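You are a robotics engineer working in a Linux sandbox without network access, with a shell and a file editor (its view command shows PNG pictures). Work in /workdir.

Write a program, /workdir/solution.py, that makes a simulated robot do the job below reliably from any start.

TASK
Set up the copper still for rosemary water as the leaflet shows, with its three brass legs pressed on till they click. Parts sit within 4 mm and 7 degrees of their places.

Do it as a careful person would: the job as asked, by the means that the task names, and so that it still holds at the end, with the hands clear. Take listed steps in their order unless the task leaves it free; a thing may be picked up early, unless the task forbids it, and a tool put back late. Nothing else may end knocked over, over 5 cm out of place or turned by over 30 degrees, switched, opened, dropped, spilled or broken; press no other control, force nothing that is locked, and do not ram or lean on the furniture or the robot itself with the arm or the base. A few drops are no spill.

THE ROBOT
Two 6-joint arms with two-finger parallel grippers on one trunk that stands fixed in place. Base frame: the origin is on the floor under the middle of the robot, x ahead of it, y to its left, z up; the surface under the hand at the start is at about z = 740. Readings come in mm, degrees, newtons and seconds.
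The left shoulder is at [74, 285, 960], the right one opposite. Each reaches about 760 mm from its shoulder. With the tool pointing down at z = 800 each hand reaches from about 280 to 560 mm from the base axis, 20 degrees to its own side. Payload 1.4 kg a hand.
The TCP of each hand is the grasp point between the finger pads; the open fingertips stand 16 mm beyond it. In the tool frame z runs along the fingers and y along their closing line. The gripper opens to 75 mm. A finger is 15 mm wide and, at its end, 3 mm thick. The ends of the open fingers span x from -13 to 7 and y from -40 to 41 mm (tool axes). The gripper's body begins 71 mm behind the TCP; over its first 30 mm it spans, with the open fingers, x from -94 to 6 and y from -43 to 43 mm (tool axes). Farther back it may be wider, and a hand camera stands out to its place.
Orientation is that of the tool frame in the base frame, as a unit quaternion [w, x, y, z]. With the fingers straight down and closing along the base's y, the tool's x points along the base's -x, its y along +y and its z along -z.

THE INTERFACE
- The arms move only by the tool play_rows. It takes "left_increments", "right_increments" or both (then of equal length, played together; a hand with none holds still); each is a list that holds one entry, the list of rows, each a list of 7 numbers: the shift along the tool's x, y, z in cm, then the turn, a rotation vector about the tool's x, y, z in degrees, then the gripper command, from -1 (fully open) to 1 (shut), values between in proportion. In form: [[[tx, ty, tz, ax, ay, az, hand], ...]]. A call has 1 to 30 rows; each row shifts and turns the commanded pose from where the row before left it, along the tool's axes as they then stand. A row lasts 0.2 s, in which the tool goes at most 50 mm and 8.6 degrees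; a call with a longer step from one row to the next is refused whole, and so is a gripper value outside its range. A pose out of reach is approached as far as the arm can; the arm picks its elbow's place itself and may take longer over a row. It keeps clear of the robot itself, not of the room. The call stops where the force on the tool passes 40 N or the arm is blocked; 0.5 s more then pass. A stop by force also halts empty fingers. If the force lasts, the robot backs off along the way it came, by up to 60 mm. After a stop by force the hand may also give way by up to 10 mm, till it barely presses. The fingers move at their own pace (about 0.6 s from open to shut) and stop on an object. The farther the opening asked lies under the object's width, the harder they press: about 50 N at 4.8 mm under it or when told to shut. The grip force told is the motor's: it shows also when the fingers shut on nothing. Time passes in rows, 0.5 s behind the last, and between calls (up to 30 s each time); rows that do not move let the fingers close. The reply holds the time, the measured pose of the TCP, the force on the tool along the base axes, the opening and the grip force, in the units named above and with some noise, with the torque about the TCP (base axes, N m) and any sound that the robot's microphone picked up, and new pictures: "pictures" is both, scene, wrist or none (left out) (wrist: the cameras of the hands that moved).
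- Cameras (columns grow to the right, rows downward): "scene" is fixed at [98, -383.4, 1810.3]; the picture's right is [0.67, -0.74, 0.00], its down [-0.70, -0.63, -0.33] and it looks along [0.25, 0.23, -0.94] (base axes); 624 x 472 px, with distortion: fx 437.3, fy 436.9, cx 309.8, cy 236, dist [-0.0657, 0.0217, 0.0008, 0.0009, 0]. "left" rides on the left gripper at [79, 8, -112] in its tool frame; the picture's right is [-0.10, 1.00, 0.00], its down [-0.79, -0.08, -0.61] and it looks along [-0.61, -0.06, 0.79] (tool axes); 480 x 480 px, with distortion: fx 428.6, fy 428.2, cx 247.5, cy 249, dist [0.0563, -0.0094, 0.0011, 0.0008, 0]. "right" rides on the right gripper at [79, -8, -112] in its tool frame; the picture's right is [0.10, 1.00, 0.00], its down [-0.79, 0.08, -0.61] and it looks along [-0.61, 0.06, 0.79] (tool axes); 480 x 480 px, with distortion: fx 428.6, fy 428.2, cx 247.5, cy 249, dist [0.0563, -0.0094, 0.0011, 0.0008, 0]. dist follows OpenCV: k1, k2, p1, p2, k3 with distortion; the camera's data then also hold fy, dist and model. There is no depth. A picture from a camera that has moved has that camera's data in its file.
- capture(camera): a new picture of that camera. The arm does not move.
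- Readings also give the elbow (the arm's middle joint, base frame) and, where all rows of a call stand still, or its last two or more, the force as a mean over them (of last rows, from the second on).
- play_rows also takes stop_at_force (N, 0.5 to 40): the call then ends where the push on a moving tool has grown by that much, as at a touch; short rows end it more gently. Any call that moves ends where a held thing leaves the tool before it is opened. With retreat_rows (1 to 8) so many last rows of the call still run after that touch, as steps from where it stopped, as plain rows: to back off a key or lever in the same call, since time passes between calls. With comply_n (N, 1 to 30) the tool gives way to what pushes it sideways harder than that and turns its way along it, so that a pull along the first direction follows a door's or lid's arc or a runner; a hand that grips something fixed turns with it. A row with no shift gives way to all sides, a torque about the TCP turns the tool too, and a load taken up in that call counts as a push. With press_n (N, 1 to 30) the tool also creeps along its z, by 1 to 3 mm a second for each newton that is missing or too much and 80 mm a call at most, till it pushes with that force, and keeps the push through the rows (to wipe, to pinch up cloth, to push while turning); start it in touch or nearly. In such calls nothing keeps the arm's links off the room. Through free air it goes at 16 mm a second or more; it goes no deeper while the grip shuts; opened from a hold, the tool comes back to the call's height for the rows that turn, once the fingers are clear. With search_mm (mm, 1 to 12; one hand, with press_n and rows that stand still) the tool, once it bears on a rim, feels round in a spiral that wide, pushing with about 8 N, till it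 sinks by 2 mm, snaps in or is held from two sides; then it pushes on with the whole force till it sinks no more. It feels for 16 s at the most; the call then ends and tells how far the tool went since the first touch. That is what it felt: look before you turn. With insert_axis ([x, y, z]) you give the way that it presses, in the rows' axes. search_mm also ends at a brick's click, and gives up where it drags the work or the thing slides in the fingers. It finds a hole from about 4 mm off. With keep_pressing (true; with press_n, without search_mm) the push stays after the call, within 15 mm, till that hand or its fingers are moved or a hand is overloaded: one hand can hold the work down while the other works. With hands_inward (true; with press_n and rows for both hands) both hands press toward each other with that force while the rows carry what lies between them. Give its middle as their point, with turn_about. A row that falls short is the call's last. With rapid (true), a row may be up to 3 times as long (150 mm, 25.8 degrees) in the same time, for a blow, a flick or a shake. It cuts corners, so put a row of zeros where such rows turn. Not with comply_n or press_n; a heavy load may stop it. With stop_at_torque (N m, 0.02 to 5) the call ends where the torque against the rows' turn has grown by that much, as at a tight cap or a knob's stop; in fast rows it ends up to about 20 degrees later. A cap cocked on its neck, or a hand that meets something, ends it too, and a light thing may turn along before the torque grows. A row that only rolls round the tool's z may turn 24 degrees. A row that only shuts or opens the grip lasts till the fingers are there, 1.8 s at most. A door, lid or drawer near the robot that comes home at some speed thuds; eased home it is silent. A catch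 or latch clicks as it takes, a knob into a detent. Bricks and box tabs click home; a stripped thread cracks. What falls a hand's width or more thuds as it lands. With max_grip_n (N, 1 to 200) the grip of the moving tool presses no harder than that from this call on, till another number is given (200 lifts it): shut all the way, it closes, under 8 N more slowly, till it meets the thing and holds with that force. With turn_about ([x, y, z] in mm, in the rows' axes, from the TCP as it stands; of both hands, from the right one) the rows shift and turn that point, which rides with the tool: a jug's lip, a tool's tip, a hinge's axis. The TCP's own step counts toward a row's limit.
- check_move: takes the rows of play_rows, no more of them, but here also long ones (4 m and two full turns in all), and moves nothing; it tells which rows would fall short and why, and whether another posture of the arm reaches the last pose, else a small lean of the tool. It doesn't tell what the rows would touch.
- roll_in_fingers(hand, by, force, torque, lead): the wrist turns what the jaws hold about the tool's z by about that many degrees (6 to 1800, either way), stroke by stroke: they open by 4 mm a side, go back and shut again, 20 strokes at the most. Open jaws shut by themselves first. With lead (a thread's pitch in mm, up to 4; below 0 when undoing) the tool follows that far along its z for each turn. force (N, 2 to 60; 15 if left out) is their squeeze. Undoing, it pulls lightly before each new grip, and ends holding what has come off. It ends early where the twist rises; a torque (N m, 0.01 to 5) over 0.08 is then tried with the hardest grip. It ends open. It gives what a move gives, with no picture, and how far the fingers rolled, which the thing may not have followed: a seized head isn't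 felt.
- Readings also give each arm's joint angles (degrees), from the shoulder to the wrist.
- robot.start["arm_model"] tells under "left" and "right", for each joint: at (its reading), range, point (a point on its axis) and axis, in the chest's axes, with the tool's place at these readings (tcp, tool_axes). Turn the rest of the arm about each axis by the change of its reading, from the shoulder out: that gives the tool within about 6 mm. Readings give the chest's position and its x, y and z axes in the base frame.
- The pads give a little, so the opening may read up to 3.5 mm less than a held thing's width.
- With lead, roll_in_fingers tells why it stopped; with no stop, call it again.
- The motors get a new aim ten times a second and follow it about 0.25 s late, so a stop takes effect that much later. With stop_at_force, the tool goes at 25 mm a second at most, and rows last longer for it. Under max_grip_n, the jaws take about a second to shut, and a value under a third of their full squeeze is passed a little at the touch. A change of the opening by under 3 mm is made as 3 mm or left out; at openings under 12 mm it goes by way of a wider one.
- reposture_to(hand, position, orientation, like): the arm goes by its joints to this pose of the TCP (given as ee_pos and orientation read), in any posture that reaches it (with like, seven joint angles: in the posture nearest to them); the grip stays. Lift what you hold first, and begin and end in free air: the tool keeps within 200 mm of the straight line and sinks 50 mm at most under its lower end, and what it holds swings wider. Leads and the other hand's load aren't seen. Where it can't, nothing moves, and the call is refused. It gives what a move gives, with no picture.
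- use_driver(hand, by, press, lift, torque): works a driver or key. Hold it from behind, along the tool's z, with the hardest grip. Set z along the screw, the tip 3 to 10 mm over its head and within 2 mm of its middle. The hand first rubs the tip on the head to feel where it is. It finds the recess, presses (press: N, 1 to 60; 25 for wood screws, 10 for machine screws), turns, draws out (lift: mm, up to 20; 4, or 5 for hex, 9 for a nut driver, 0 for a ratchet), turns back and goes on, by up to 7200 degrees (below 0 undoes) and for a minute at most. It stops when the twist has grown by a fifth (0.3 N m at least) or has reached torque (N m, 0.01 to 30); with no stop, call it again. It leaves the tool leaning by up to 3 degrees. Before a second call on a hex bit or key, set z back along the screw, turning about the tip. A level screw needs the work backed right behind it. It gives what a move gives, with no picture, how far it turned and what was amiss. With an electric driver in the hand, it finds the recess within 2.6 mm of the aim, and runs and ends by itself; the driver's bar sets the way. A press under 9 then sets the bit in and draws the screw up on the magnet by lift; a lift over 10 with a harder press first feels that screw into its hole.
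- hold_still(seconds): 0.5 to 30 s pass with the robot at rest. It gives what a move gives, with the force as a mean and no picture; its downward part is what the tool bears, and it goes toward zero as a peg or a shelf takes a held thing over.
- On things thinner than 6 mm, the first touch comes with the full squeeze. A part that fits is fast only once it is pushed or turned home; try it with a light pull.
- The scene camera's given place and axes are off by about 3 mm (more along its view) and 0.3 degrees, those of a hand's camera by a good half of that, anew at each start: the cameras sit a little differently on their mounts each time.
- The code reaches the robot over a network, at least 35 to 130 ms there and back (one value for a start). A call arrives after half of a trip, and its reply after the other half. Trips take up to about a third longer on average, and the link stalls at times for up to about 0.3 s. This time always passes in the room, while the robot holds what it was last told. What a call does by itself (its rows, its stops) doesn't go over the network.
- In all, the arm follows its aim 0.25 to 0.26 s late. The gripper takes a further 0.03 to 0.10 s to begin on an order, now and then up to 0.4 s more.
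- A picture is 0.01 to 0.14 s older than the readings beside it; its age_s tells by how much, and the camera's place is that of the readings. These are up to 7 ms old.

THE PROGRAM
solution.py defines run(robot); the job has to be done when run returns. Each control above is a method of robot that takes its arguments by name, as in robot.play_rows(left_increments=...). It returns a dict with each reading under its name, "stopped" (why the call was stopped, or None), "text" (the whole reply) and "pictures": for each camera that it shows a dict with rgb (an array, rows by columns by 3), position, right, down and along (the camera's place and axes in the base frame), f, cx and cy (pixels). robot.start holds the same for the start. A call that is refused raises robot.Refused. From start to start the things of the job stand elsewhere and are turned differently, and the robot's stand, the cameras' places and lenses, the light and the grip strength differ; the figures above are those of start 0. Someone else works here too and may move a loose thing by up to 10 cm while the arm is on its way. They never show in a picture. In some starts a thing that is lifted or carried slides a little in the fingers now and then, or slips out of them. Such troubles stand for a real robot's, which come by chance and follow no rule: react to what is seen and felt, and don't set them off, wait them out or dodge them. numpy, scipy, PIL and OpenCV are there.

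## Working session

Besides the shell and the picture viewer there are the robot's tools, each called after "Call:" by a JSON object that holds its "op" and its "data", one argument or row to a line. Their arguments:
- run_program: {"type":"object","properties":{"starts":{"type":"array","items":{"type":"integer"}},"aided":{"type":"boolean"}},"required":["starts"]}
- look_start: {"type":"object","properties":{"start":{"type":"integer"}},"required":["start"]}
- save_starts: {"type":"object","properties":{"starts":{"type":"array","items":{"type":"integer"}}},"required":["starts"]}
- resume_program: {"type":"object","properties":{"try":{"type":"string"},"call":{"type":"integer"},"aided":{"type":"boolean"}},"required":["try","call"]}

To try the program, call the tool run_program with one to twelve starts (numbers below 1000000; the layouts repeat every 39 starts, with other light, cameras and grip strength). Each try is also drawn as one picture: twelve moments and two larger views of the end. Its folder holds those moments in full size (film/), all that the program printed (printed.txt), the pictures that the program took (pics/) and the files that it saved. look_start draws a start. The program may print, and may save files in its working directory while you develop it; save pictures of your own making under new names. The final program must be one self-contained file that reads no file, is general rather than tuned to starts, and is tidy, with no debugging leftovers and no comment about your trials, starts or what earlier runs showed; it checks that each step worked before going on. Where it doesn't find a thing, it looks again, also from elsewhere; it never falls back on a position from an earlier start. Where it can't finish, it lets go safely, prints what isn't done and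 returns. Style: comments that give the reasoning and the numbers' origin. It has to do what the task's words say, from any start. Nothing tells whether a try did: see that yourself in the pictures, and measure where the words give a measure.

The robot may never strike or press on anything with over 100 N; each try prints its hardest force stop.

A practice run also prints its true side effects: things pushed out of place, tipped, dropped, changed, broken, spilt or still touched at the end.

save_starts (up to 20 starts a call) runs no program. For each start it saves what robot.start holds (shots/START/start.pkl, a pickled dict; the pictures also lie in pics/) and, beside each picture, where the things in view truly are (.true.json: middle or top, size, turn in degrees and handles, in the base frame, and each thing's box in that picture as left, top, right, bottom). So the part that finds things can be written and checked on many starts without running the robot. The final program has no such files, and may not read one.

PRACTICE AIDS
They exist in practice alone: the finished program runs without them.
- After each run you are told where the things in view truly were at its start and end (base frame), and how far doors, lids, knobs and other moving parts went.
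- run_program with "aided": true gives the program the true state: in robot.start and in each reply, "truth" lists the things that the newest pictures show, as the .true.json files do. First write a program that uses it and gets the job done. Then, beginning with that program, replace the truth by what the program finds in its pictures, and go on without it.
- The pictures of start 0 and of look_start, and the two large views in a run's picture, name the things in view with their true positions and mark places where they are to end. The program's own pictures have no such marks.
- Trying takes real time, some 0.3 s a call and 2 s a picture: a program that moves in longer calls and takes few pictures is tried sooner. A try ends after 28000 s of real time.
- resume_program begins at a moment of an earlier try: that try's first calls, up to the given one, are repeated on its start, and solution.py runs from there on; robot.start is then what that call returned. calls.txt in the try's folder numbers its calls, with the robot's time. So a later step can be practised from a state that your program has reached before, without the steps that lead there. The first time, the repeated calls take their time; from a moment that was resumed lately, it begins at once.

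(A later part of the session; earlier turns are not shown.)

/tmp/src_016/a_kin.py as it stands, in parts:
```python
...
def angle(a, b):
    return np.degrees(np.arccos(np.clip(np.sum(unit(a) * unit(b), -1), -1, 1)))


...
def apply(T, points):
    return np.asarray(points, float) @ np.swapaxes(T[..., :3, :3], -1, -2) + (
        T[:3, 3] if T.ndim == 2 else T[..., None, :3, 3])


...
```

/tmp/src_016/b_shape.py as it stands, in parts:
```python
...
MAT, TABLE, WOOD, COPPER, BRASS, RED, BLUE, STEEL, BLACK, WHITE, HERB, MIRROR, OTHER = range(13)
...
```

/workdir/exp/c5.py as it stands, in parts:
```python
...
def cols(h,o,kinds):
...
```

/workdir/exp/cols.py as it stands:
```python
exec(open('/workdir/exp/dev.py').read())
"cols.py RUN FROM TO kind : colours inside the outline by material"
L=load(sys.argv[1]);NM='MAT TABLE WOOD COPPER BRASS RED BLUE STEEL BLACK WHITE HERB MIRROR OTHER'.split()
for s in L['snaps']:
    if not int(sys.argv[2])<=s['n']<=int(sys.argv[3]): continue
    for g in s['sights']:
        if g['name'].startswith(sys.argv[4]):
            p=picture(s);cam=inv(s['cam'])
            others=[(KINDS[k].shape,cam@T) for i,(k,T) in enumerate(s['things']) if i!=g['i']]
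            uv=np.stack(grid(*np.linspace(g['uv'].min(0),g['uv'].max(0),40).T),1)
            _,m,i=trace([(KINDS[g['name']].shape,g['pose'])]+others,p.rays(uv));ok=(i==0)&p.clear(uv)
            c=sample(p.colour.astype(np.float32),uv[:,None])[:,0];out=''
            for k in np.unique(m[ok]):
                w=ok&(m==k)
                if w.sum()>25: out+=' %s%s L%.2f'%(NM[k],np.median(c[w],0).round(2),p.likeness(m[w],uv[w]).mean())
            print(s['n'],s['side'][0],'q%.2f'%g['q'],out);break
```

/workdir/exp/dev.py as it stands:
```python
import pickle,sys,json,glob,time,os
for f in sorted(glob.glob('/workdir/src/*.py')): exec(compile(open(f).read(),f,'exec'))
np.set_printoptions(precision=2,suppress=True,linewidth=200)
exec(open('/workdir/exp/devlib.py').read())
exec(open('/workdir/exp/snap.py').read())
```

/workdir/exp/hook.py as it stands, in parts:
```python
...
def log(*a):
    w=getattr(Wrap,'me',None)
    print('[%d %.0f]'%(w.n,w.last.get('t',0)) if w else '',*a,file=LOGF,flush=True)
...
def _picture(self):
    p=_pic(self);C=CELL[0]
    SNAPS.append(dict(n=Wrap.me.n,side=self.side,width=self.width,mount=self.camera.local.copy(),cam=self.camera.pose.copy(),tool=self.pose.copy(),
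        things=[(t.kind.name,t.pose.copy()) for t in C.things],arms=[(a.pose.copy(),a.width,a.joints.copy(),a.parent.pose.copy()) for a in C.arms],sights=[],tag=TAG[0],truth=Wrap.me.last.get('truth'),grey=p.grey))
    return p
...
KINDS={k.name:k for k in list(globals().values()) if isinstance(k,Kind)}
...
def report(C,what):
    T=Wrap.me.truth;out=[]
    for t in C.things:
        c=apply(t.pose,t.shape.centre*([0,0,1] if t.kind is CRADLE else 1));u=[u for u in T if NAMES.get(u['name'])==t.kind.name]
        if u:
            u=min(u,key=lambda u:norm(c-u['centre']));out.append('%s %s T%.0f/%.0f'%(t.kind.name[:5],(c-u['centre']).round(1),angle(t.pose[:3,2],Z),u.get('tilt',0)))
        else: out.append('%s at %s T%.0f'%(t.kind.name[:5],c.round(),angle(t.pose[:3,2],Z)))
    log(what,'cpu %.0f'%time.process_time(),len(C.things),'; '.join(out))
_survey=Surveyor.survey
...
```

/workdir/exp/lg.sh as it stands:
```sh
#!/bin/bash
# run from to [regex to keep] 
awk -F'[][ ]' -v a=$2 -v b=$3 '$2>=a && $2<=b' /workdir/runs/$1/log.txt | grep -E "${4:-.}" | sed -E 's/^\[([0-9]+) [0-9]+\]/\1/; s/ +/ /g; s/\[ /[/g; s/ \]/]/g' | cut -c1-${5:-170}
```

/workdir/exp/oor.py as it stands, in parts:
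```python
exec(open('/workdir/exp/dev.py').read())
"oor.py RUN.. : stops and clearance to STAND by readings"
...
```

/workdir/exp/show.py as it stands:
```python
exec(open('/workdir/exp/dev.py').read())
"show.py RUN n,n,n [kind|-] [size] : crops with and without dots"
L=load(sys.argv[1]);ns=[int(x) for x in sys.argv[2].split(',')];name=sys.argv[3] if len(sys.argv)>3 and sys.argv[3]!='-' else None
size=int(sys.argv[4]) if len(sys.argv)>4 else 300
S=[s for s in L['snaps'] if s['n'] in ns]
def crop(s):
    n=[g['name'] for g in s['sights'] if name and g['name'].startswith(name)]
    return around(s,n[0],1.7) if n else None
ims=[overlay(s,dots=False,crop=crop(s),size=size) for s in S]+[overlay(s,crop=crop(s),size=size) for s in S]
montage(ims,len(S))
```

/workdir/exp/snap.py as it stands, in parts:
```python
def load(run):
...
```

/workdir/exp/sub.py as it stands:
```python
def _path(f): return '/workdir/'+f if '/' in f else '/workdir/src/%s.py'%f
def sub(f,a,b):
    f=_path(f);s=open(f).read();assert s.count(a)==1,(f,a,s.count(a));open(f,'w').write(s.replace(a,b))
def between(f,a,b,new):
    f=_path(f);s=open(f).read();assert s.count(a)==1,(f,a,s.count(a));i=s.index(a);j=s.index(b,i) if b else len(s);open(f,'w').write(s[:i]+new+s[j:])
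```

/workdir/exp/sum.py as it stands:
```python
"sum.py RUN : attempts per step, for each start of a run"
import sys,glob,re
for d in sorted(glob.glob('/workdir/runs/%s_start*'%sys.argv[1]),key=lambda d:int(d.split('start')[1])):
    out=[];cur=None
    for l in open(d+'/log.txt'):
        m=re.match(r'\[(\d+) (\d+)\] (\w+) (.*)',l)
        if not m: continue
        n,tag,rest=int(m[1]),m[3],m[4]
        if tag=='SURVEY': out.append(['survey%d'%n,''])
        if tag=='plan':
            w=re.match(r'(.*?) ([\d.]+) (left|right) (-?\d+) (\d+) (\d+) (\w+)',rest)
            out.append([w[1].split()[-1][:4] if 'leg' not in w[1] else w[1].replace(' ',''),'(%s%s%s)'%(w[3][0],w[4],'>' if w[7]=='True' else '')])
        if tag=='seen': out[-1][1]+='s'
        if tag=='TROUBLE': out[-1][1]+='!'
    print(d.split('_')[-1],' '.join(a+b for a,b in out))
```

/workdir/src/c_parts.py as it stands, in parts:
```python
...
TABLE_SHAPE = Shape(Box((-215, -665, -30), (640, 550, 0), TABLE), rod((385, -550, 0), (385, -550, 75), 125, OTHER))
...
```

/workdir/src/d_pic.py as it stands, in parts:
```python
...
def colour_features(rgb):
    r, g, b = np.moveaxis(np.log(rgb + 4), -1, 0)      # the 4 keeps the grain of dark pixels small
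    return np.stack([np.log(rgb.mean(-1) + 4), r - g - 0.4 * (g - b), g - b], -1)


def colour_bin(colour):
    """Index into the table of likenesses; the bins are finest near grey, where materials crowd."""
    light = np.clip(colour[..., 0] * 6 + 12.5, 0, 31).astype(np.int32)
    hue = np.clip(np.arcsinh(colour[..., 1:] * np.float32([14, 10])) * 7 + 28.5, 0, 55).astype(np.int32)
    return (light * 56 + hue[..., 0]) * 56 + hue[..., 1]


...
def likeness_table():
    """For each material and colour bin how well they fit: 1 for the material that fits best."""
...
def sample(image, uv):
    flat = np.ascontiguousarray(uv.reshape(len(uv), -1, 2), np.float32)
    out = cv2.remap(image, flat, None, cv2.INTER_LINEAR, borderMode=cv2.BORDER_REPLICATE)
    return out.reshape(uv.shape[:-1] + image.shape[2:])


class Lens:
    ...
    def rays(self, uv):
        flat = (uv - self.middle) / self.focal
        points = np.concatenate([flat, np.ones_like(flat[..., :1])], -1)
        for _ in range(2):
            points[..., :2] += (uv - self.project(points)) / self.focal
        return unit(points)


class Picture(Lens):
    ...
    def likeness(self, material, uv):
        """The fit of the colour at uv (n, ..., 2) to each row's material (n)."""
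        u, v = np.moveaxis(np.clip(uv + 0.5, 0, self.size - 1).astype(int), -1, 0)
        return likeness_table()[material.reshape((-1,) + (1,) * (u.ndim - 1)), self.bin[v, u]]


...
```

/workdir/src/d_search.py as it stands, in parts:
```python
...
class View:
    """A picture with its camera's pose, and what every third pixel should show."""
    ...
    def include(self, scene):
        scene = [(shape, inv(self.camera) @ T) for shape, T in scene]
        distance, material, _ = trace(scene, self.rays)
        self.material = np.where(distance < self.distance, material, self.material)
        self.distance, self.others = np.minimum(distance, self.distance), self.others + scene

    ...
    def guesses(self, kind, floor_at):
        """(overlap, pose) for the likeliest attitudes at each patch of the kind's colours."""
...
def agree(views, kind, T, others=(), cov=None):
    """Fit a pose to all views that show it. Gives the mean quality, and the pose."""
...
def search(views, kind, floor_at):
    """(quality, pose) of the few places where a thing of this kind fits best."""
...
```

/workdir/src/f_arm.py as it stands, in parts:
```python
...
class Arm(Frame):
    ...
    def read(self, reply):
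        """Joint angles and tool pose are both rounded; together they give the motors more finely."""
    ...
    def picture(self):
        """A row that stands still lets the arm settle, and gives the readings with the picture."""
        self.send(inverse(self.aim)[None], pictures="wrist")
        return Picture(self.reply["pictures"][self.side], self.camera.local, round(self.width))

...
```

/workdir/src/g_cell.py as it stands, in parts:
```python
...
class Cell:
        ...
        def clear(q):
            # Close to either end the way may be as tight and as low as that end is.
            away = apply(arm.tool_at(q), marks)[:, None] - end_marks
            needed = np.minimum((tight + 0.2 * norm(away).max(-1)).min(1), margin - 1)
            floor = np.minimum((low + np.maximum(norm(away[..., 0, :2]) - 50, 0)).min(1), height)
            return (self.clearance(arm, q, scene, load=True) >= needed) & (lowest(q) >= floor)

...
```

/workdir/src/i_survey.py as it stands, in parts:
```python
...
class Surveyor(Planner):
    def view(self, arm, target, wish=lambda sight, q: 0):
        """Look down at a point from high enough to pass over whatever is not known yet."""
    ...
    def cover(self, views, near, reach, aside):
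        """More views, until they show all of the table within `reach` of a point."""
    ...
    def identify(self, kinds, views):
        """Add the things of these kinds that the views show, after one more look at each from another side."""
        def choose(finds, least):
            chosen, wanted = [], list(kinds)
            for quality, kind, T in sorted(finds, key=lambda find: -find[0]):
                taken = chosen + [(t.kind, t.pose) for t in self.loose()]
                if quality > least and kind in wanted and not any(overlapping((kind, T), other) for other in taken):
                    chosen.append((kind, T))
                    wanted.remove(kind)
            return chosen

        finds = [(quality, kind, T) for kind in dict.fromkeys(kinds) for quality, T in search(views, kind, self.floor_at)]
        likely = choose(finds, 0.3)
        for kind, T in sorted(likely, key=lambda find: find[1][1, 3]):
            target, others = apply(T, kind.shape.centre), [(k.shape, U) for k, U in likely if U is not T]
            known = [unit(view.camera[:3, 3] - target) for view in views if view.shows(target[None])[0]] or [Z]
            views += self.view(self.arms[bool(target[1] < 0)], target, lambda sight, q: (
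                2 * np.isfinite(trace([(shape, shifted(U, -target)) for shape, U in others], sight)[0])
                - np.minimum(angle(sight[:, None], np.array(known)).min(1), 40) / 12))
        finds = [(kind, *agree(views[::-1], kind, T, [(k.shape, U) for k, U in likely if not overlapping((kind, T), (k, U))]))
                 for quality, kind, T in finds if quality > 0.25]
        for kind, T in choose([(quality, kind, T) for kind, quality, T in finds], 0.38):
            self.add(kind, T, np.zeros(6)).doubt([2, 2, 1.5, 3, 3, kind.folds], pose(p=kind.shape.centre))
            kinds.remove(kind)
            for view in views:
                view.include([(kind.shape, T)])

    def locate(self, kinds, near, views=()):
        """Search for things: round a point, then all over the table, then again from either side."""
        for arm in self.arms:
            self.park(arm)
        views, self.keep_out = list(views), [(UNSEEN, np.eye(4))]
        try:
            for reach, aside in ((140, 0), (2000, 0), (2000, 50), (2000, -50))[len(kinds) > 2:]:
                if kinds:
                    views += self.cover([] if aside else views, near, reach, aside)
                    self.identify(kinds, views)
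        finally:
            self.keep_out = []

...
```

Call:
{"op": "run_program", "data": {
  "starts": [103,105,110,111,114,116],
  "aided": true
}}

```text
start 103: the program ran to its end; ended at 2099 s after 1025 calls; force stops 0; side effects: none; picture: runs/025_start103/film.png
truly, at the start (base frame, mm): still plinth middle [443.0, 60.0, 764.0], turned -90.0 degrees; copper boiler middle [503.0, 282.0, 783.0], turned -90.0 degrees; red seal middle [388.0, 285.0, 753.0], turned -90.0 degrees; copper column middle [466.0, 429.0, 779.0], turned -108.0 degrees; herb basket middle [276.0, 307.0, 780.0], turned -6.0 degrees; red seal middle [278.0, 417.0, 753.0], turned 55.0 degrees; copper dome middle [367.0, 492.0, 771.0], turned 85.0 degrees; blue bottle middle [211.0, 79.0, 757.0], turned 94.0 degrees; drip cone middle [307.0, -255.0, 764.0], turned 70.0 degrees; cooler cradle middle [469.0, -177.0, 756.0], turned 59.0 degrees; copper cooler middle [535.0, -315.0, 778.0], turned -179.0 degrees; copper coil middle [504.0, -465.0, 761.0], turned 141.0 degrees; arched pipe middle [303.0, 60.0, 785.0], turned -90.0 degrees; dial thermometer middle [315.0, -331.0, 763.0], turned -5.0 degrees; brass leg middle [383.0, -130.0, 798.0], turned -90.0 degrees; brass leg middle [383.0, -176.0, 798.0], turned -90.0 degrees
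truly, at the end (base frame, mm): still plinth middle [443.0, 60.0, 764.0], turned -90.0 degrees; copper boiler middle [444.0, 129.0, 803.0], turned -122.0 degrees; red seal middle [444.0, 128.0, 835.0], turned -97.0 degrees; copper column middle [444.0, 128.0, 860.0], turned -156.0 degrees; red seal middle [444.0, 127.0, 888.0], turned -26.0 degrees; copper dome middle [444.0, 127.0, 913.0], turned 17.0 degrees; blue bottle middle [442.0, -6.0, 795.0], turned -48.0 degrees; cooler cradle middle [449.0, -2.0, 869.0], turned 30.0 degrees; copper cooler middle [443.0, -6.0, 895.0], turned -130.0 degrees; copper coil middle [443.0, -5.0, 898.0], turned -5.0 degrees; arched pipe middle [443.0, 61.0, 967.0], turned -91.0 degrees; dial thermometer middle [443.0, 61.0, 1002.0], turned 100.0 degrees; brass leg middle [443.0, -52.0, 819.0], turned -89.0 degrees; brass leg middle [403.0, 17.0, 819.0], turned -58.0 degrees
[923] coil the coil is not where it was
undone: []

start 105: the program ran to its end; ended at 2669 s after 1241 calls; force stops 0; side effects: none; picture: runs/025_start105/film.png
truly, at the start (base frame, mm): still plinth middle [443.0, 10.0, 764.0], turned -90.0 degrees; copper boiler middle [503.0, 232.0, 783.0], turned -90.0 degrees; red seal middle [370.0, 257.0, 753.0], turned -147.0 degrees; copper column middle [405.0, 491.0, 765.0], turned -5.0 degrees; herb basket middle [296.0, 242.0, 780.0], turned -90.0 degrees; red seal middle [301.0, 394.0, 753.0], turned -142.0 degrees; copper dome middle [562.0, 417.0, 775.0], turned -167.0 degrees; blue bottle middle [269.0, -101.0, 775.0], turned 95.0 degrees; drip cone middle [324.0, -419.0, 756.0], turned -106.0 degrees; cooler cradle middle [520.0, -237.0, 756.0], turned 109.0 degrees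; copper cooler middle [479.0, -374.0, 778.0], turned 151.0 degrees; copper coil middle [262.0, -397.0, 787.0], turned 66.0 degrees; arched pipe middle [303.0, 10.0, 785.0], turned -90.0 degrees; dial thermometer middle [377.0, -320.0, 763.0], turned -122.0 degrees; brass leg middle [383.0, -180.0, 798.0], turned -90.0 degrees; brass leg middle [383.0, -226.0, 798.0], turned -90.0 degrees
truly, at the end (base frame, mm): still plinth middle [443.0, 10.0, 764.0], turned -90.0 degrees; copper boiler middle [444.0, 77.0, 803.0], turned -115.0 degrees; red seal middle [444.0, 77.0, 835.0], turned -157.0 degrees; copper column middle [444.0, 77.0, 860.0], turned -26.0 degrees; red seal middle [444.0, 76.0, 888.0], turned 130.0 degrees; copper dome middle [445.0, 76.0, 913.0], turned 146.0 degrees; cooler cradle middle [436.0, -52.0, 869.0], turned 150.0 degrees; copper cooler middle [443.0, -55.0, 895.0], turned -163.0 degrees; copper coil middle [444.0, -56.0, 898.0], turned 98.0 degrees; arched pipe middle [444.0, 10.0, 967.0], turned -90.0 degrees; dial thermometer middle [444.0, 10.0, 1002.0], turned 169.0 degrees; brass leg middle [403.0, -33.0, 819.0], turned -60.0 degrees; brass leg middle [443.0, -102.0, 819.0], turned -64.0 degrees
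[422] lower seal the seal is not where it was
[1154] thermometer the thermometer is not where it was
[1169] thermometer the thermometer is not where it was
undone: []

start 110: the program ran to its end; ended at 2125 s after 1089 calls; force stops 0; side effects: none; picture: runs/025_start110/film.png
truly, at the start (base frame, mm): still plinth middle [458.0, -31.0, 764.0], turned 86.0 degrees; copper boiler middle [553.0, 182.0, 783.0], turned -90.0 degrees; red seal middle [438.0, 185.0, 753.0], turned -90.0 degrees; copper column middle [580.0, 279.0, 779.0], turned -62.0 degrees; herb basket middle [346.0, 192.0, 780.0], turned -90.0 degrees; red seal middle [390.0, 270.0, 753.0], turned -52.0 degrees; copper dome middle [404.0, 389.0, 771.0], turned 67.0 degrees; blue bottle middle [301.0, -53.0, 775.0], turned 145.0 degrees; drip cone middle [290.0, -400.0, 756.0], turned -71.0 degrees; cooler cradle middle [526.0, -287.0, 756.0], turned -97.0 degrees; copper cooler middle [547.0, -475.0, 770.0], turned 170.0 degrees; copper coil middle [361.0, -365.0, 795.0], turned 71.0 degrees; arched pipe middle [353.0, -40.0, 785.0], turned -90.0 degrees; dial thermometer middle [388.0, -458.0, 755.0], turned -126.0 degrees; brass leg middle [433.0, -230.0, 798.0], turned -90.0 degrees; brass leg middle [433.0, -276.0, 798.0], turned -90.0 degrees
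truly, at the end (base frame, mm): still plinth middle [458.0, -31.0, 764.0], turned 86.0 degrees; copper boiler middle [454.0, -99.0, 803.0], turned -126.0 degrees; red seal middle [455.0, -100.0, 888.0], turned -119.0 degrees; copper column middle [454.0, -100.0, 860.0], turned -100.0 degrees; red seal middle [454.0, -99.0, 835.0], turned -84.0 degrees; copper dome middle [455.0, -100.0, 913.0], turned 10.0 degrees; blue bottle middle [463.0, 35.0, 795.0], turned 166.0 degrees; drip cone middle [463.0, 35.0, 827.0], turned 35.0 degrees; cooler cradle middle [469.0, 31.0, 869.0], turned -33.0 degrees; copper cooler middle [463.0, 35.0, 895.0], turned -129.0 degrees; copper coil middle [464.0, 36.0, 898.0], turned 130.0 degrees; arched pipe middle [459.0, -33.0, 967.0], turned -94.0 degrees; dial thermometer middle [459.0, -33.0, 1002.0], turned -67.0 degrees; brass leg middle [466.0, 81.0, 819.0], turned -62.0 degrees; brass leg middle [421.0, 15.0, 819.0], turned -42.0 degrees; brass leg middle [501.0, 9.0, 819.0], turned -62.0 degrees
[817] cooler the cooler is not where it was
undone: []

start 111: the program did not end by itself; ended at 822 s after 311 calls; force stops 0; side effects: none; picture: runs/025_start111/film.png
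truly, at the start (base frame, mm): still plinth middle [425.0, -82.0, 764.0], turned -109.0 degrees; copper boiler middle [453.0, 132.0, 783.0], turned -90.0 degrees; red seal middle [338.0, 135.0, 753.0], turned -90.0 degrees; copper column middle [490.0, 393.0, 765.0], turned 180.0 degrees; herb basket middle [228.0, 144.0, 780.0], turned 176.0 degrees; red seal middle [210.0, 292.0, 752.0], turned 118.0 degrees; copper dome middle [363.0, 245.0, 779.0], turned -90.0 degrees; blue bottle middle [200.0, -101.0, 775.0], turned -21.0 degrees; drip cone middle [275.0, -500.0, 756.0], turned 56.0 degrees; cooler cradle middle [450.0, -322.0, 756.0], turned -90.0 degrees; copper cooler middle [512.0, -439.0, 778.0], turned 13.0 degrees; copper coil middle [380.0, -471.0, 795.0], turned -128.0 degrees; arched pipe middle [253.0, -90.0, 785.0], turned -90.0 degrees; dial thermometer middle [210.0, -381.0, 763.0], turned -114.0 degrees; brass leg middle [333.0, -280.0, 798.0], turned -90.0 degrees; brass leg middle [333.0, -326.0, 798.0], turned -90.0 degrees
truly, at the end (base frame, mm): still plinth middle [425.0, -82.0, 764.0], turned -109.0 degrees; copper boiler middle [453.0, 132.0, 783.0], turned -90.0 degrees; red seal middle [338.0, 135.0, 753.0], turned -90.0 degrees; copper column middle [490.0, 393.0, 765.0], turned 180.0 degrees; herb basket middle [228.0, 144.0, 780.0], turned 176.0 degrees; red seal middle [210.0, 292.0, 752.0], turned 118.0 degrees; copper dome middle [363.0, 245.0, 779.0], turned -90.0 degrees; blue bottle middle [200.0, -101.0, 775.0], turned -21.0 degrees; drip cone middle [275.0, -500.0, 756.0], turned 56.0 degrees; cooler cradle middle [450.0, -322.0, 756.0], turned -90.0 degrees; copper cooler middle [512.0, -439.0, 778.0], turned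 13.0 degrees; copper coil middle [380.0, -471.0, 795.0], turned -128.0 degrees; arched pipe middle [253.0, -90.0, 785.0], turned -90.0 degrees; dial thermometer middle [210.0, -381.0, 763.0], turned -114.0 degrees; brass leg middle [333.0, -280.0, 798.0], turned -90.0 degrees; brass leg middle [333.0, -326.0, 798.0], turned -90.0 degrees

start 114: the program ran to its end; ended at 2601 s after 1146 calls; force stops 0; side effects: none; picture: runs/025_start114/film.png
truly, at the start (base frame, mm): still plinth middle [393.0, -90.0, 764.0], turned -90.0 degrees; copper boiler middle [453.0, 132.0, 783.0], turned -90.0 degrees; red seal middle [317.0, 161.0, 753.0], turned 163.0 degrees; copper column middle [599.0, 260.0, 765.0], turned -88.0 degrees; herb basket middle [235.0, 159.0, 780.0], turned 141.0 degrees; red seal middle [379.0, 345.0, 745.0], turned -84.0 degrees; copper dome middle [242.0, 420.0, 764.0], turned -117.0 degrees; blue bottle middle [222.0, 31.0, 775.0], turned 93.0 degrees; drip cone middle [527.0, -466.0, 756.0], turned -66.0 degrees; cooler cradle middle [450.0, -322.0, 756.0], turned -90.0 degrees; copper cooler middle [457.0, -470.0, 778.0], turned 82.0 degrees; copper coil middle [362.0, -518.0, 787.0], turned 101.0 degrees; arched pipe middle [253.0, -90.0, 785.0], turned -90.0 degrees; dial thermometer middle [306.0, -455.0, 763.0], turned -123.0 degrees; brass leg middle [333.0, -280.0, 798.0], turned -90.0 degrees; brass leg middle [333.0, -326.0, 798.0], turned -90.0 degrees
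truly, at the end (base frame, mm): still plinth middle [393.0, -90.0, 764.0], turned -90.0 degrees; copper boiler middle [393.0, -23.0, 803.0], turned -120.0 degrees; red seal middle [394.0, -23.0, 835.0], turned 154.0 degrees; copper column middle [394.0, -23.0, 860.0], turned -42.0 degrees; red seal middle [394.0, -24.0, 888.0], turned -142.0 degrees; copper dome middle [394.0, -24.0, 913.0], turned -103.0 degrees; blue bottle middle [393.0, -155.0, 795.0], turned 80.0 degrees; drip cone middle [393.0, -155.0, 827.0], turned -18.0 degrees; cooler cradle middle [393.0, -163.0, 869.0], turned -90.0 degrees; copper cooler middle [393.0, -155.0, 895.0], turned 141.0 degrees; copper coil middle [394.0, -156.0, 898.0], turned 174.0 degrees; arched pipe middle [394.0, -90.0, 967.0], turned -90.0 degrees; dial thermometer middle [395.0, -90.0, 1002.0], turned -32.0 degrees; brass leg middle [353.0, -133.0, 819.0], turned -61.0 degrees; brass leg middle [393.0, -202.0, 819.0], turned -60.0 degrees; still kit board middle [358.0, -90.0, 754.0], turned -90.0 degrees
undone: []

start 116: the program ran to its end; ended at 2042 s after 1034 calls; force stops 0; side effects: none; picture: runs/025_start116/film.png
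truly, at the start (base frame, mm): still plinth middle [430.0, -97.0, 764.0], turned 106.0 degrees; copper boiler middle [503.0, 132.0, 783.0], turned -90.0 degrees; red seal middle [388.0, 135.0, 753.0], turned -90.0 degrees; copper column middle [347.0, 341.0, 771.0], turned -62.0 degrees; herb basket middle [301.0, 159.0, 780.0], turned -131.0 degrees; red seal middle [563.0, 312.0, 750.0], turned 35.0 degrees; copper dome middle [466.0, 331.0, 775.0], turned 7.0 degrees; blue bottle middle [276.0, -309.0, 775.0], turned 68.0 degrees; drip cone middle [482.0, -515.0, 756.0], turned 50.0 degrees; cooler cradle middle [504.0, -338.0, 756.0], turned 166.0 degrees; copper cooler middle [564.0, -456.0, 778.0], turned -108.0 degrees; copper coil middle [336.0, -554.0, 761.0], turned -6.0 degrees; arched pipe middle [303.0, -90.0, 785.0], turned -90.0 degrees; brass leg middle [383.0, -280.0, 798.0], turned -90.0 degrees; brass leg middle [383.0, -326.0, 798.0], turned -90.0 degrees; brass leg middle [383.0, -372.0, 798.0], turned -90.0 degrees
truly, at the end (base frame, mm): still plinth middle [430.0, -97.0, 764.0], turned 106.0 degrees; copper boiler middle [450.0, -163.0, 803.0], turned -120.0 degrees; red seal middle [450.0, -164.0, 888.0], turned -30.0 degrees; copper dome middle [450.0, -164.0, 913.0], turned -49.0 degrees; blue bottle middle [412.0, -33.0, 795.0], turned 101.0 degrees; drip cone middle [411.0, -34.0, 827.0], turned 111.0 degrees; cooler cradle middle [406.0, -39.0, 869.0], turned -134.0 degrees; copper cooler middle [412.0, -34.0, 895.0], turned -48.0 degrees; copper coil middle [413.0, -34.0, 898.0], turned 67.0 degrees; arched pipe middle [432.0, -99.0, 967.0], turned -74.0 degrees; dial thermometer middle [432.0, -99.0, 1002.0], turned 29.0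 degrees; brass leg middle [399.0, 10.0, 819.0], turned -48.0 degrees; brass leg middle [380.0, -67.0, 819.0], turned -57.0 degrees; brass leg middle [456.0, -45.0, 819.0], turned -41.0 degrees
undone: []
```

```bash
cd /workdir; ls runs/025_start111 | head; cat runs/025_start111/printed.txt | tail -5; tail -8 runs/025_start111/log.txt | cut -c1-600; tail -5 runs/025_start111/calls.txt | cut -c1-200; grep SURVEY runs/025_start111/log.txt | cut -c1-900
```

```text
calls.txt
film
film.png
log.txt
pics
printed.txt
solution.py
[256 682]   see r plinth q 0.55 e 0.66 n 223 chi 1 [ 0.8  0.1 -0.5  0.  -0.   0. ]
[262 697]   see r plinth q 0.74 e 0.78 n 319 chi 3 [-0.5 -0.1  0.1  0.2  0.   0.1]
[268 712]   see r plinth q 0.62 e 0.71 n 33 chi 0 [ 0.3  0.2 -0.2  0.  -0.  -0. ]
[271 720]   see r plinth q 0.58 e 0.72 n 468 chi 2 [ 0.   0.6  0.4  0.   0.  -0.1]
[289 764]   see r plinth q 0.49 e 0.65 n 22 chi 1 [-0.6  0.2  0.6  0.1  0.1  0. ]
[295 780]   see r plinth q 0.40 e 0.64 n 494 chi 1 [0.  0.3 0.3 0.  0.  0. ]
[295 780]   see r plinth q 0.40 e 0.65 n 490 chi 1 [ 0.1  0.3  0.4 -0.  -0.   0.1]
[301 796]   see r plinth q 0.74 e 0.78 n 192 chi 1 [-0.3  0.2  0.   0.1  0.   0. ]
307 810.4 s play_rows
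308 819.8 s play_rows
309 820.6 s play_rows
310 821.5 s reposture_to
311 822.3 s play_rows
```

```bash
cd /workdir; dmesg 2>/dev/null | tail -8 | cut -c1-220; free -m; nproc; cat /sys/fs/cgroup/memory.events 2>/dev/null; ls runs/025_start111/pics | wc -l; for r in 103 105 110 114 116; do grep SURVEY runs/025_start$r/log.txt | cut -c1-40; done; ls -la --time-style=full-iso runs/025_start111/ runs/025_start110/log.txt| cut -c24-
```

```text
               total        used        free      shared  buff/cache   available
Mem:            3987         374        3628          13         215        3612
Swap:              0           0           0
2
186
[222 586] SURVEY cpu 86 18 plint [-0.3  
[308 799] SURVEY cpu 130 18 plint [-3.4 
[193 501] SURVEY cpu 86 18 plint [ 0.1  
[339 923] SURVEY cpu 136 18 plint [-0.1 
[195 502] SURVEY cpu 88 18 plint [-2.6  
t 56682 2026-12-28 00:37:30.788459249 +0000 runs/025_start110/log.txt



nt    4096 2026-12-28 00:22:50.844360254 +0000 .
nt    4096 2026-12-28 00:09:11.404330304 +0000 ..
nt    6990 1970-01-01 00:00:00.000000000 +0000 calls.txt
nt    4096 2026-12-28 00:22:50.680360248 +0000 film
nt 1297962 1970-01-01 00:00:00.000000000 +0000 film.png
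nt    3637 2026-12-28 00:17:17.668348077 +0000 log.txt
nt   12288 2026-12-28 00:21:44.392357825 +0000 pics
nt       0 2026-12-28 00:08:51.736985572 +0000 printed.txt
nt  123081 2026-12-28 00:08:51.383133794 +0000 solution.py
```

```bash
cd /workdir; cat exp/snap.py | head -30; ls runs/025_start114/pics | head -8; python - <<'E'
import pickle
L=pickle.load(open('/workdir/runs/025_start114/log.pkl','rb'))
print(L['replies'][0]['r'].keys()); print([ (x['n'],x['name'],list(x['r'].get('pictures',{}))) for x in L['replies'][:8]])
E
ls shots | head -50 | tr '\n' ' '
```

```text
def load(run):
    run=run if run.startswith('/') else '/workdir/runs/'+run
    L=pickle.load(open(run+'/log.pkl','rb'))
    fs=sorted([f[:-4] for f in glob.glob(run+'/pics/*.png') if 'scene' not in f and '/000_' not in f],key=lambda f:int(f.split('/')[-1].split('_')[0]))
    fs=fs[len(fs)-len(L['snaps']):] if len(fs)>len(L['snaps']) else fs
    for s,f in zip(L['snaps'],fs):
        assert f.endswith(s['side']),(f,s['side'])
        s['file']=f;s['run']=run
    return L
def picture(s):
    f=s['file'];d=json.load(open(f+'.json'));d['rgb']=cv2.imread(f+'.png')[:,:,::-1]
    return Picture(d,s['mount'],round(s['width']))
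def raw(s): return cv2.imread(s['file']+'.png')
def overlay(s,scale=1,dots=True,crop=None,size=480,gamma=0.75,label=True):
    im=raw(s);im=(255*(im/255)**gamma).astype(np.uint8)
    x0,y0,w=crop if crop else (0,0,480);k=size/w
    M=np.array([[k,0,(0.5-x0)*k-0.5],[0,k,(0.5-y0)*k-0.5]]);im=cv2.warpAffine(im,M,(size,size),flags=cv2.INTER_CUBIC)
    if dots:
        for g in s['sights']:
            for u,f in zip(g['uv'],g['found']):
                cv2.circle(im,tuple(int(v) for v in (M@[*u,1])*16),int(16*0.7),(0,255,0) if f>0.3 else (255,0,255),-1,cv2.LINE_AA,4)
    im=np.ascontiguousarray(im[::-1,::-1])
    if label: cv2.putText(im,f"{s['n']}{s['side'][0]} "+' '.join('%s%.0f'%(g['name'][:4],100*g['q']) for g in s['sights'])[:int(size/9)],(3,13),0,0.42,(255,255,255),1,cv2.LINE_AA)
    return im
def around(s,name=None,margin=1.15):
    g=[g for g in s['sights'] if name in (None,g['name'])]
    if not g: return None
    uv=np.concatenate([x['uv'] for x in g[:1]]);c=(uv.min(0)+uv.max(0))/2;w=max(np.ptp(uv,axis=0).max()*margin+16,60)
    return (c[0]-w/2,c[1]-w/2,w)
000_left.json
000_left.png
000_right.json
000_right.png
000_scene.json
000_scene.png
009_left.json
009_left.png
dict_keys(['stopped', 'text', 't', 'left_ee_pos', 'left_orientation', 'left_force', 'left_moment', 'left_gripper_width', 'left_finger_force', 'left_joint angles', 'left_elbow', 'right_ee_pos', 'right_orientation', 'right_force', 'right_moment', 'right_gripper_width', 'right_finger_force', 'right_joint angles', 'right_elbow', 'chest position', 'chest axes', 'truth', 'pictures'])
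[(1, 'reposture_to', []), (2, 'reposture_to', []), (3, 'play_rows', []), (4, 'reposture_to', []), (5, 'play_rows', []), (6, 'reposture_to', []), (7, 'play_rows', ['left']), (8, 'play_rows', [])]
0 1 10 11 12 13 14 15 16 17 18 19 2 20 21 22 23 24 25 26 27 28 29 3 30 31 32 33 34 35 36 37 38 4 5 6 7 8 9 
```

```bash
cd /workdir; grep -n "\.colour\|\.rgb\|\.likeness\b\|\.rays\b" src/*.py | cut -c1-170; for r in 105 114; do grep SURVEY runs/025_start$r/log.txt | cut -c1-900; done; python - <<'E'
import pickle
for r in (105,114):
    L=pickle.load(open('/workdir/runs/025_start%d/log.pkl'%r,'rb'));k=0
    for s in L['snaps']:
        if len(s['things'])!=k and s['tag']=='survey' or (s['tag']!='survey' and k<18): print(r,s['n'],[t[0] for t in s['things'][k:]]);k=len(s['things'])
E
```

```text
src/d_pic.py:95:        self.rgb = cv2.GaussianBlur(np.asarray(data["rgb"], np.float32), (0, 0), 0.8)
src/d_pic.py:96:        self.grey = colour_features(np.median(self.rgb[cv2.erode(hand, np.ones((25, 25))) > 0][::7], 0))
src/d_pic.py:97:        self.colour = colour_features(cv2.GaussianBlur(self.rgb, (0, 0), 0.6)) - self.grey
src/d_pic.py:98:        self.colour -= self._lighting()
src/d_pic.py:99:        self.bin = colour_bin(self.colour)
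src/d_pic.py:103:        off = self.colour[5::10, 5::10, None] - COLOURS[:3, 1:4]
src/d_pic.py:137:        rays = picture.rays(np.concatenate([uv - 1.5 * normal, uv + 1.5 * normal]))
src/d_pic.py:162:        before, after = sample(picture.rgb, uv - 0.8 * normal), sample(picture.rgb, uv + 0.8 * normal)
src/d_pic.py:167:            merit = merit * (floor + (1 - floor) * picture.likeness(self.material[k, rows], uv + sign * 2 * normal))
src/d_pic.py:251:        _, material, index = trace([(shape, self.pose)] + others, picture.rays(uv))
src/d_pic.py:253:        return (picture.likeness(material[inside], uv[inside]).sum() + 1) / (inside.sum() + 1.5)
src/d_search.py:13:        self.rays, self.open = picture.rays(self.UV), picture.clear(self.UV)
src/d_search.py:15:        self.likeness = likeness_table()[:, picture.bin[1::3, 1::3].ravel()]
src/d_search.py:20:        distance, material, _ = trace(scene, self.rays)
src/d_search.py:26:        floor = self.likeness[self.material, np.arange(len(self.UV))]
src/d_search.py:27:        floor = np.where(self.material <= TABLE, self.likeness[:WOOD].max(0), floor)
src/d_search.py:28:        return ((self.likeness - floor) * (self.open & (self.material <= WOOD))).reshape(-1, self.SIDE, self.SIDE)
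src/d_search.py:40:        eye, ray = self.camera[:3, 3], self.camera[:3, :3] @ self.picture.rays(np.asarray(uv, float))
src/d_search.py:57:            if (self.camera[2, :3] @ self.rays[peak]) > -0.25:
src/d_search.py:66:                distance, material, _ = trace([(shape, T)], self.picture.rays(self.UV[peak] + 3 * around))
src/g_cell.py:193:        ray = arm.camera.local[:3, :3] @ arm.lens.rays(arm.lens.size * [0.5, 0.33])
src/i_survey.py:84:            mat, table = (view.picture.likeness(np.full(len(uv), material), uv) for material in (MAT, TABLE))
[308 799] SURVEY cpu 130 18 plint [-3.4 -1.4 -0.3] T0/0; board at [403.  11. 754.] T0; drip  [-3.5  0.1  2.3] T0/0; leg [-3.8 -0.4 -0.4] T0/0; bottl [-5.  -2.1 -1.4] T0/0; leg [ -3.  -46.2   0.3] T0/0; dome [-6.6 -1.  -2.1] T18/17; cradl [-1.4 -6.6 -0.2] T0/0; colum [-8.  -1.1 -0.9] T90/90; pipe [-4.8 -0.5 -0.5] T0/0; boile [-6.1 -1.1 -1.5] T0/0; coole [-2.8  0.7  0.1] T0/0; seal [-7.4 -2.2  0.9] T0/0; coil [-3.1 -1.2  1.7] T1/0; seal [-6.8 -1.4  0.4] T0/0; herb  [-6.7 -2.2 -1. ] T0/0; therm [-3.2 -1.1 -0.7] T89/90; leg [-3.1 -0.9  0.1] T0/0
[339 923] SURVEY cpu 136 18 plint [-0.1  2.  -0.3] T0/0; board at [357. -85. 754.] T0; bottl [-1.6  1.5 -0.4] T0/0; drip  [-0.2  2.   1.2] T1/0; leg [-0.   1.6 -0.4] T1/0; colum [-2.5  3.1 -1.5] T90/90; leg [ -0.2 -44.4   0.1] T0/0; pipe [-0.5  2.1 -0.2] T0/0; boile [-2.1  2.7 -0.9] T0/0; cradl [-0.1  9.  -0.6] T0/0; coole [-0.3  2.   0.5] T0/0; seal [-3.   1.6  0.2] T0/0; dome [-3.4  1.7 -0.5] T125/125; seal [-2.7  1.9  1. ] T0/0; coil [ 0.1  1.3 -0.4] T0/0; therm [-0.3  1.6  0.2] T2/0; herb  [-2.7  1.5 -0.7] T0/0; leg [0.1 1.  0.4] T0/0
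105 17 ['plinth']
105 87 ['board']
105 213 ['drip cone', 'leg', 'bottle', 'leg', 'dome', 'cradle', 'column', 'pipe', 'boiler', 'cooler', 'seal', 'coil', 'seal', 'herb basket', 'thermometer']
105 313 ['leg']
114 20 ['plinth']
114 85 ['board']
114 221 ['bottle', 'drip cone', 'leg', 'column', 'leg', 'pipe', 'boiler', 'cradle', 'cooler', 'seal', 'dome', 'seal', 'coil', 'thermometer', 'herb basket']
114 344 ['leg']
```

```bash
cd /workdir; cat > exp/srch.py <<'E'
exec(open('/workdir/exp/dev.py').read())
"srch.py RUN UPTO KNOWN_AT kind"
L=load(sys.argv[1]);upto=int(sys.argv[2]);K=KINDS[sys.argv[4]]
known=[s for s in L['snaps'] if s['n']==int(sys.argv[3])][0]['things']
S=[s for s in L['snaps'] if s['n']<upto and any(k=='board' for k,_ in s['things'])]
sc=[(KINDS[k].shape,T) for k,T in known]+[(TABLE_SHAPE,T) for k,T in known if k=='board']
print([(k,T[:3,3].round()) for k,T in known if k==K.name], [(k,T[:3,3].round()) for k,T in L['snaps'][[s['tag']!='survey' for s in L['snaps']].index(True)]['things'] if k==K.name])
V=[View(picture(s),s['cam'],sc) for s in S]
G=sorted(((g,s['n'],v,T) for s,v in zip(S,V) for g,T in v.guesses(K,lambda p:748)),key=lambda a:-a[0])
print(len(V),len(G))
for g,n,v,T in G[:int(sys.argv[5]) if len(sys.argv)>5 else 30]:
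    q,U=agree([v],K,T);print(n,'%.2f'%g,apply(T,K.shape.centre).round(),'%.0f'%angle(T[:3,2],Z),'-> %.2f'%q,apply(U,K.shape.centre).round())
print([(round(q,2),apply(T,K.shape.centre).round(),round(angle(T[:3,2],Z))) for q,T in search(V,K,lambda p:748)])
E
python exp/srch.py 025_start114 221 221 leg 14
```

```text
[('leg', array([ 333., -279.,  747.])), ('leg', array([ 333., -370.,  748.]))] [('leg', array([ 333., -279.,  747.])), ('leg', array([ 333., -370.,  748.])), ('leg', array([ 333., -325.,  748.]))]
40 21
146 0.77 [ 332. -325.  798.] 0 -> 0.67 [ 333. -325.  798.]
180 0.74 [ 334. -327.  798.] 0 -> 0.65 [ 333. -325.  798.]
162 0.67 [ 329. -326.  798.] 0 -> 0.70 [ 333. -324.  798.]
177 0.45 [ 291. -349.  755.] 90 -> 0.42 [ 294. -348.  755.]
174 0.42 [ 333. -326.  798.] 0 -> 0.74 [ 332. -325.  799.]
177 0.41 [ 333. -327.  798.] 0 -> 0.71 [ 332. -327.  797.]
177 0.38 [ 291. -349.  755.] 90 -> 0.46 [ 294. -348.  755.]
180 0.35 [ 333. -376.  755.] 90 -> 0.45 [ 333. -369.  754.]
174 0.34 [ 341. -379.  755.] 90 -> 0.51 [ 340. -375.  755.]
180 0.34 [ 332. -370.  755.] 90 -> 0.43 [ 333. -369.  755.]
174 0.33 [ 334. -322.  798.] 0 -> 0.73 [ 332. -324.  799.]
174 0.25 [ 345. -427.  755.] 90 -> 0.39 [ 345. -432.  756.]
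162 0.25 [ 359. -307.  755.] 90 -> 0.20 [ 359. -307.  755.]
174 0.24 [ 345. -427.  755.] 90 -> 0.40 [ 350. -431.  757.]
[(np.float64(0.73), array([ 333., -325.,  798.]), 0), (np.float64(0.09), array([ 344., -393.,  757.]), 99), (np.float64(0.11), array([ 339., -371.,  755.]), 101), (np.float64(0.08), array([ 345., -399.,  755.]), 85), (np.float64(0.07), array([ 294., -348.,  755.]), 102)]
```

```bash
cd /workdir; python - <<'E'
exec(open('/workdir/exp/sub.py').read())
sub('d_pic','''        self.grey = colour_features(np.median(self.rgb[cv2.erode(hand, np.ones((25, 25))) > 0][::7], 0))
        self.colour = colour_features(cv2.GaussianBlur(self.rgb, (0, 0), 0.6)) - self.grey
        self.colour -= self._lighting()
        self.bin = colour_bin(self.colour)

    def _lighting(self):''','''        grey = np.median(self.rgb[cv2.erode(hand, np.ones((25, 25))) > 0][::7], 0)
        colour = colour_features(cv2.GaussianBlur(self.rgb, (0, 0), 0.6)) - colour_features(grey)
        self.bin = colour_bin(colour - self._lighting(colour))

    def _lighting(self, colour):''')
sub('d_pic','off = self.colour[5::10','off = colour[5::10')
sub('d_search','''        self.rays, self.open = picture.rays(self.UV), picture.clear(self.UV)
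''','''        self.rays, self.open = picture.rays(self.UV).astype(np.float32), picture.clear(self.UV)
''')
sub('d_search','''        self.likeness = likeness_table()[:, picture.bin[1::3, 1::3].ravel()]
''','')
sub('d_search','''        floor = self.likeness[self.material, np.arange(len(self.UV))]
        floor = np.where(self.material <= TABLE, self.likeness[:WOOD].max(0), floor)
        return ((self.likeness - floor) *''','''        likeness = likeness_table()[:, self.picture.bin[1::3, 1::3].ravel()]
        floor = np.where(self.material <= TABLE, likeness[:WOOD].max(0), likeness[self.material, np.arange(len(self.UV))])
        return ((likeness - floor) *''')
sub('i_survey','''        for kind, T in choose([(quality, kind, T) for kind, quality, T in finds], 0.38):
''','''        sure = choose([(quality, kind, T) for kind, quality, T in finds], 0.38)
        for kind, T in sure:
''')
sub('i_survey','''                view.include([(kind.shape, T)])

''','''                view.include([(kind.shape, T)])
        return bool(sure)

''')
sub('i_survey','''                    views += self.cover([] if aside else views, near, reach, aside)
                    self.identify(kinds, views)
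''','''                    views = views[-30:] + self.cover([] if aside else views, near, reach, aside)
                while kinds and self.identify(kinds, views):    # each thing found makes its neighbours plainer
                    pass
''')
sub('exp/hook.py',',grey=p.grey','')
sub('exp/hook.py',"log(what,'cpu %.0f'%time.process_time()","log(what,'cpu %.0f rss %d'%(time.process_time(),__import__('resource').getrusage(0).ru_maxrss//1024)")
sub('exp/cols.py',"c=sample(p.colour.astype(np.float32),uv[:,None])[:,0]","c=sample(KEEP[0].astype(np.float32),uv[:,None])[:,0]")
sub('exp/cols.py',"L=load(","KEEP=[0];_cb=colour_bin\ndef colour_bin(c): KEEP[0]=c;return _cb(c)\nL=load(")
E
sed -i 's/for k in(DOME,COLUMN,LEG)/for k in(LEG,)/' exp/mem.py; python exp/mem.py; python exp/sum.py 025_start105 2>&1 | cut -c1-220 | head -30
```

```text
import peak 89 now 90
log peak 130 now 128
table peak 166 now 137
78
views peak 537 now 511
{'rays': ('float32', 307), 'open': ('bool', 25), 'distance': ('float64', 204), 'material': ('int64', 204), 'free': ('bool', 230), 'rgb': ('float32', 2764), 'bin': ('int32', 921)}
leg 5.7 peak 537 now 526
grasps peak 537 now 526
```

```bash
cd /workdir; cat exp/sum.py | head -5; exp/lg.sh 025_start105 1135 1200 'see . therm|TROU|plan|reach' 110; python exp/truth.py 025_start105 1135 1200 therm therm 2>&1 | head -5; exp/lg.sh 025_start103 912 930 'see . coil|TROU|plan|reach' 110;  exp/lg.sh 025_start110 806 820 'see . cool|TROU|plan|reach' 110
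```

```text
"sum.py RUN : attempts per step, for each start of a run"
import sys,glob,re
for d in sorted(glob.glob('/workdir/runs/%s_start*'%sys.argv[1]),key=lambda d:int(d.split('start')[1])):
    out=[];cur=None
    for l in open(d+'/log.txt'):
1140 plan thermometer 12.14 right -60 30 6 False [373.96 -321.7 762.16]
1145 see r thermometer q 0.64 e 0.74 n 126 chi 1 [-0.2 0.3 -0.6 0.3 0. -0.]
1149 see r thermometer q 0.40 e 0.54 n 144 chi 0 [-0.1 0.2 -0.3 0.1 0. -0.]
1149 see r thermometer q 0.46 e 0.61 n 143 chi 1 [-0.6 1.6 -1. 5.2 1.1 -0.]
1152 see r thermometer q 0.27 e 0.51 n 134 chi 1 [-0.1 0.2 -0.4 0.2 -0.1 -0.]
1152 see r thermometer q 0.31 e 0.57 n 134 chi 1 [0.1 -0.7 -3. 0.6 -0.9 -0.]
1154 TROUBLE the thermometer is not where it was
1157 see r thermometer q 0.63 e 0.76 n 127 chi 1 [0.1 -0. -0.2 0.2 -0. 0.]
1157 plan thermometer 13.52 right -60 30 6 False [374.11 -321.75 762.04]
1160 see r thermometer q 0.64 e 0.76 n 127 chi 2 [0. 0.1 -0.3 0.2 0. -0.]
1164 see r thermometer q 0.42 e 0.55 n 140 chi 0 [-0.1 0.1 -0.2 0. 0. -0.]
1164 see r thermometer q 0.44 e 0.60 n 133 chi 0 [-0.8 -1.3 -0.2 -3.1 1.8 -0.]
1167 see r thermometer q 0.25 e 0.50 n 134 chi 1 [-0.2 0.2 -0.4 0.1 -0.1 -0.]
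1167 see r thermometer q 0.24 e 0.48 n 126 chi 2 [-1.2 -3.7 0.1 -10.6 2.5 0.]
1169 TROUBLE the thermometer is not where it was
1172 see r thermometer q 0.63 e 0.75 n 129 chi 0 [-0.2 0.1 -0.3 0.1 0. -0.]
1172 plan thermometer 14.78 right -100 30 6 True [374.24 -321.8 761.9]
1175 see r thermometer q 0.59 e 0.77 n 143 chi 2 [0.4 -0.4 0.8 -0.2 0. 0.1]
1179 see r thermometer q 0.56 e 0.74 n 162 chi 1 [0.1 -0.3 0.1 -0.1 0. 0.]
1182 see r thermometer q 0.46 e 0.61 n 155 chi 1 [-0.2 -0. -0. -0.1 -0. -0.]
1182 reach [0.1 0.16 0.12]
1185 see r thermometer q 0.31 e 0.51 n 92 chi 1 [-0. 0.3 0.1 1.8 -0.5 0.]
1185 see r thermometer q 0.34 e 0.57 n 93 chi 0 [0. 0.2 0. 2.8 -1.5 0.]
1189 see r thermometer q 0.33 e 0.65 n 91 chi 0 [0.1 -0.4 0.2 -1.2 0.1 -0.]
1189 see r thermometer q 0.32 e 0.63 n 93 chi 0 [0.1 -0.1 0.4 -1.1 0.3 0.]
1193 see r thermometer q 0.43 e 0.69 n 159 chi 0 [-0.1 -0.5 -0.7 0.4 -0.3 0.]
1193 see r thermometer q 0.43 e 0.69 n 158 chi 0 [-0.1 -1.3 -1.1 0.4 -0.3 0.]
1193 plan thermometer 6.83 right 60 30 18 False [403.4 -227.34 759.75]
1197 see r thermometer q 0.40 e 0.58 n 171 chi 6 [0.1 1.4 2.1 -0.1 0.1 0.]
1197 see r thermometer q 0.41 e 0.60 n 175 chi 0 [-0. 0.5 2.4 0.1 0.7 0.]
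914 see r coil q 0.48 e 0.51 n 80 chi 1 [-0.4 -0.7 0.5 -0.2 -0.2 0.]
915 see l coil q 0.53 e 0.55 n 96 chi 0 [-0.4 0.4 -0.2 0.1 0.2 0.]
920 see l coil q 0.51 e 0.53 n 47 chi 0 [-0.2 0.3 0.1 0.1 0.1 -0.]
923 see r coil q 0.81 e 0.82 n 43 chi 12 [1.4 -0.5 -2.8 3.9 1.5 -0.]
923 TROUBLE the coil is not where it was
929 see r coil q 0.32 e 0.37 n 163 chi 1 [0. 0.2 0.2 0.4 0.4 0.]
929 see r coil q 0.73 e 0.80 n 160 chi 2 [0.9 1.6 -3.9 -3.4 -3. -0.]
929 plan pipe 4.73 left 30 14 15 False [302.27 62.9 785.03]
806 plan cooler 4.61 right 30 60 23 False [543.08 -473.76 770.48]
813 see r cooler q 0.79 e 0.80 n 335 chi 0 [0.2 -0.4 -0.7 0.1 -0.1 -0.]
817 see r cooler q 0.00 e 0.04 n 392 chi 0 [0.1 -0.1 0.1 0. -0. -0.]
817 see r cooler q 0.01 e 0.11 n 408 chi 2 [-1.6 2.7 1.4 -3.5 -2. 0.]
817 TROUBLE the cooler is not where it was
820 see r cooler q 0.00 e 0.04 n 345 chi 0 [-0.2 0.5 -0.2 0.1 0. 0.]
820 see r cooler q 0.01 e 0.10 n 343 chi 27 [-14.1 1. -3.7 13.8 -13.3 -0.]
```

```bash
cd /workdir; python exp/show.py 025_start105 1145,1149,1152,1185,1197 therm 210; exp/lg.sh 025_start103 880 930 'hover|down|seen|rele|plan|TROU' 130
```

```text
915 hover coil [0.29 0.46 0.] 0.52 0.47 [0.41 21.89 0.62] [1, 2, 3]
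917 down 10 [-0.42 0.45 10.15] [0.61 10.15 0.63] [0.3 0.4 1.7]
918 down -2 [-0.11 0.87 -0.28] [0.88 -0.28 0.63] [0.4 -0.4 2.1]
920 seen [0.64 0.38 0.73] [0.74 0.73 0.7]
923 released coil [5.69 3.26 2.63]
923 TROUBLE the coil is not where it was
929 plan pipe 4.73 left 30 14 15 False [302.27 62.9 785.03]
```

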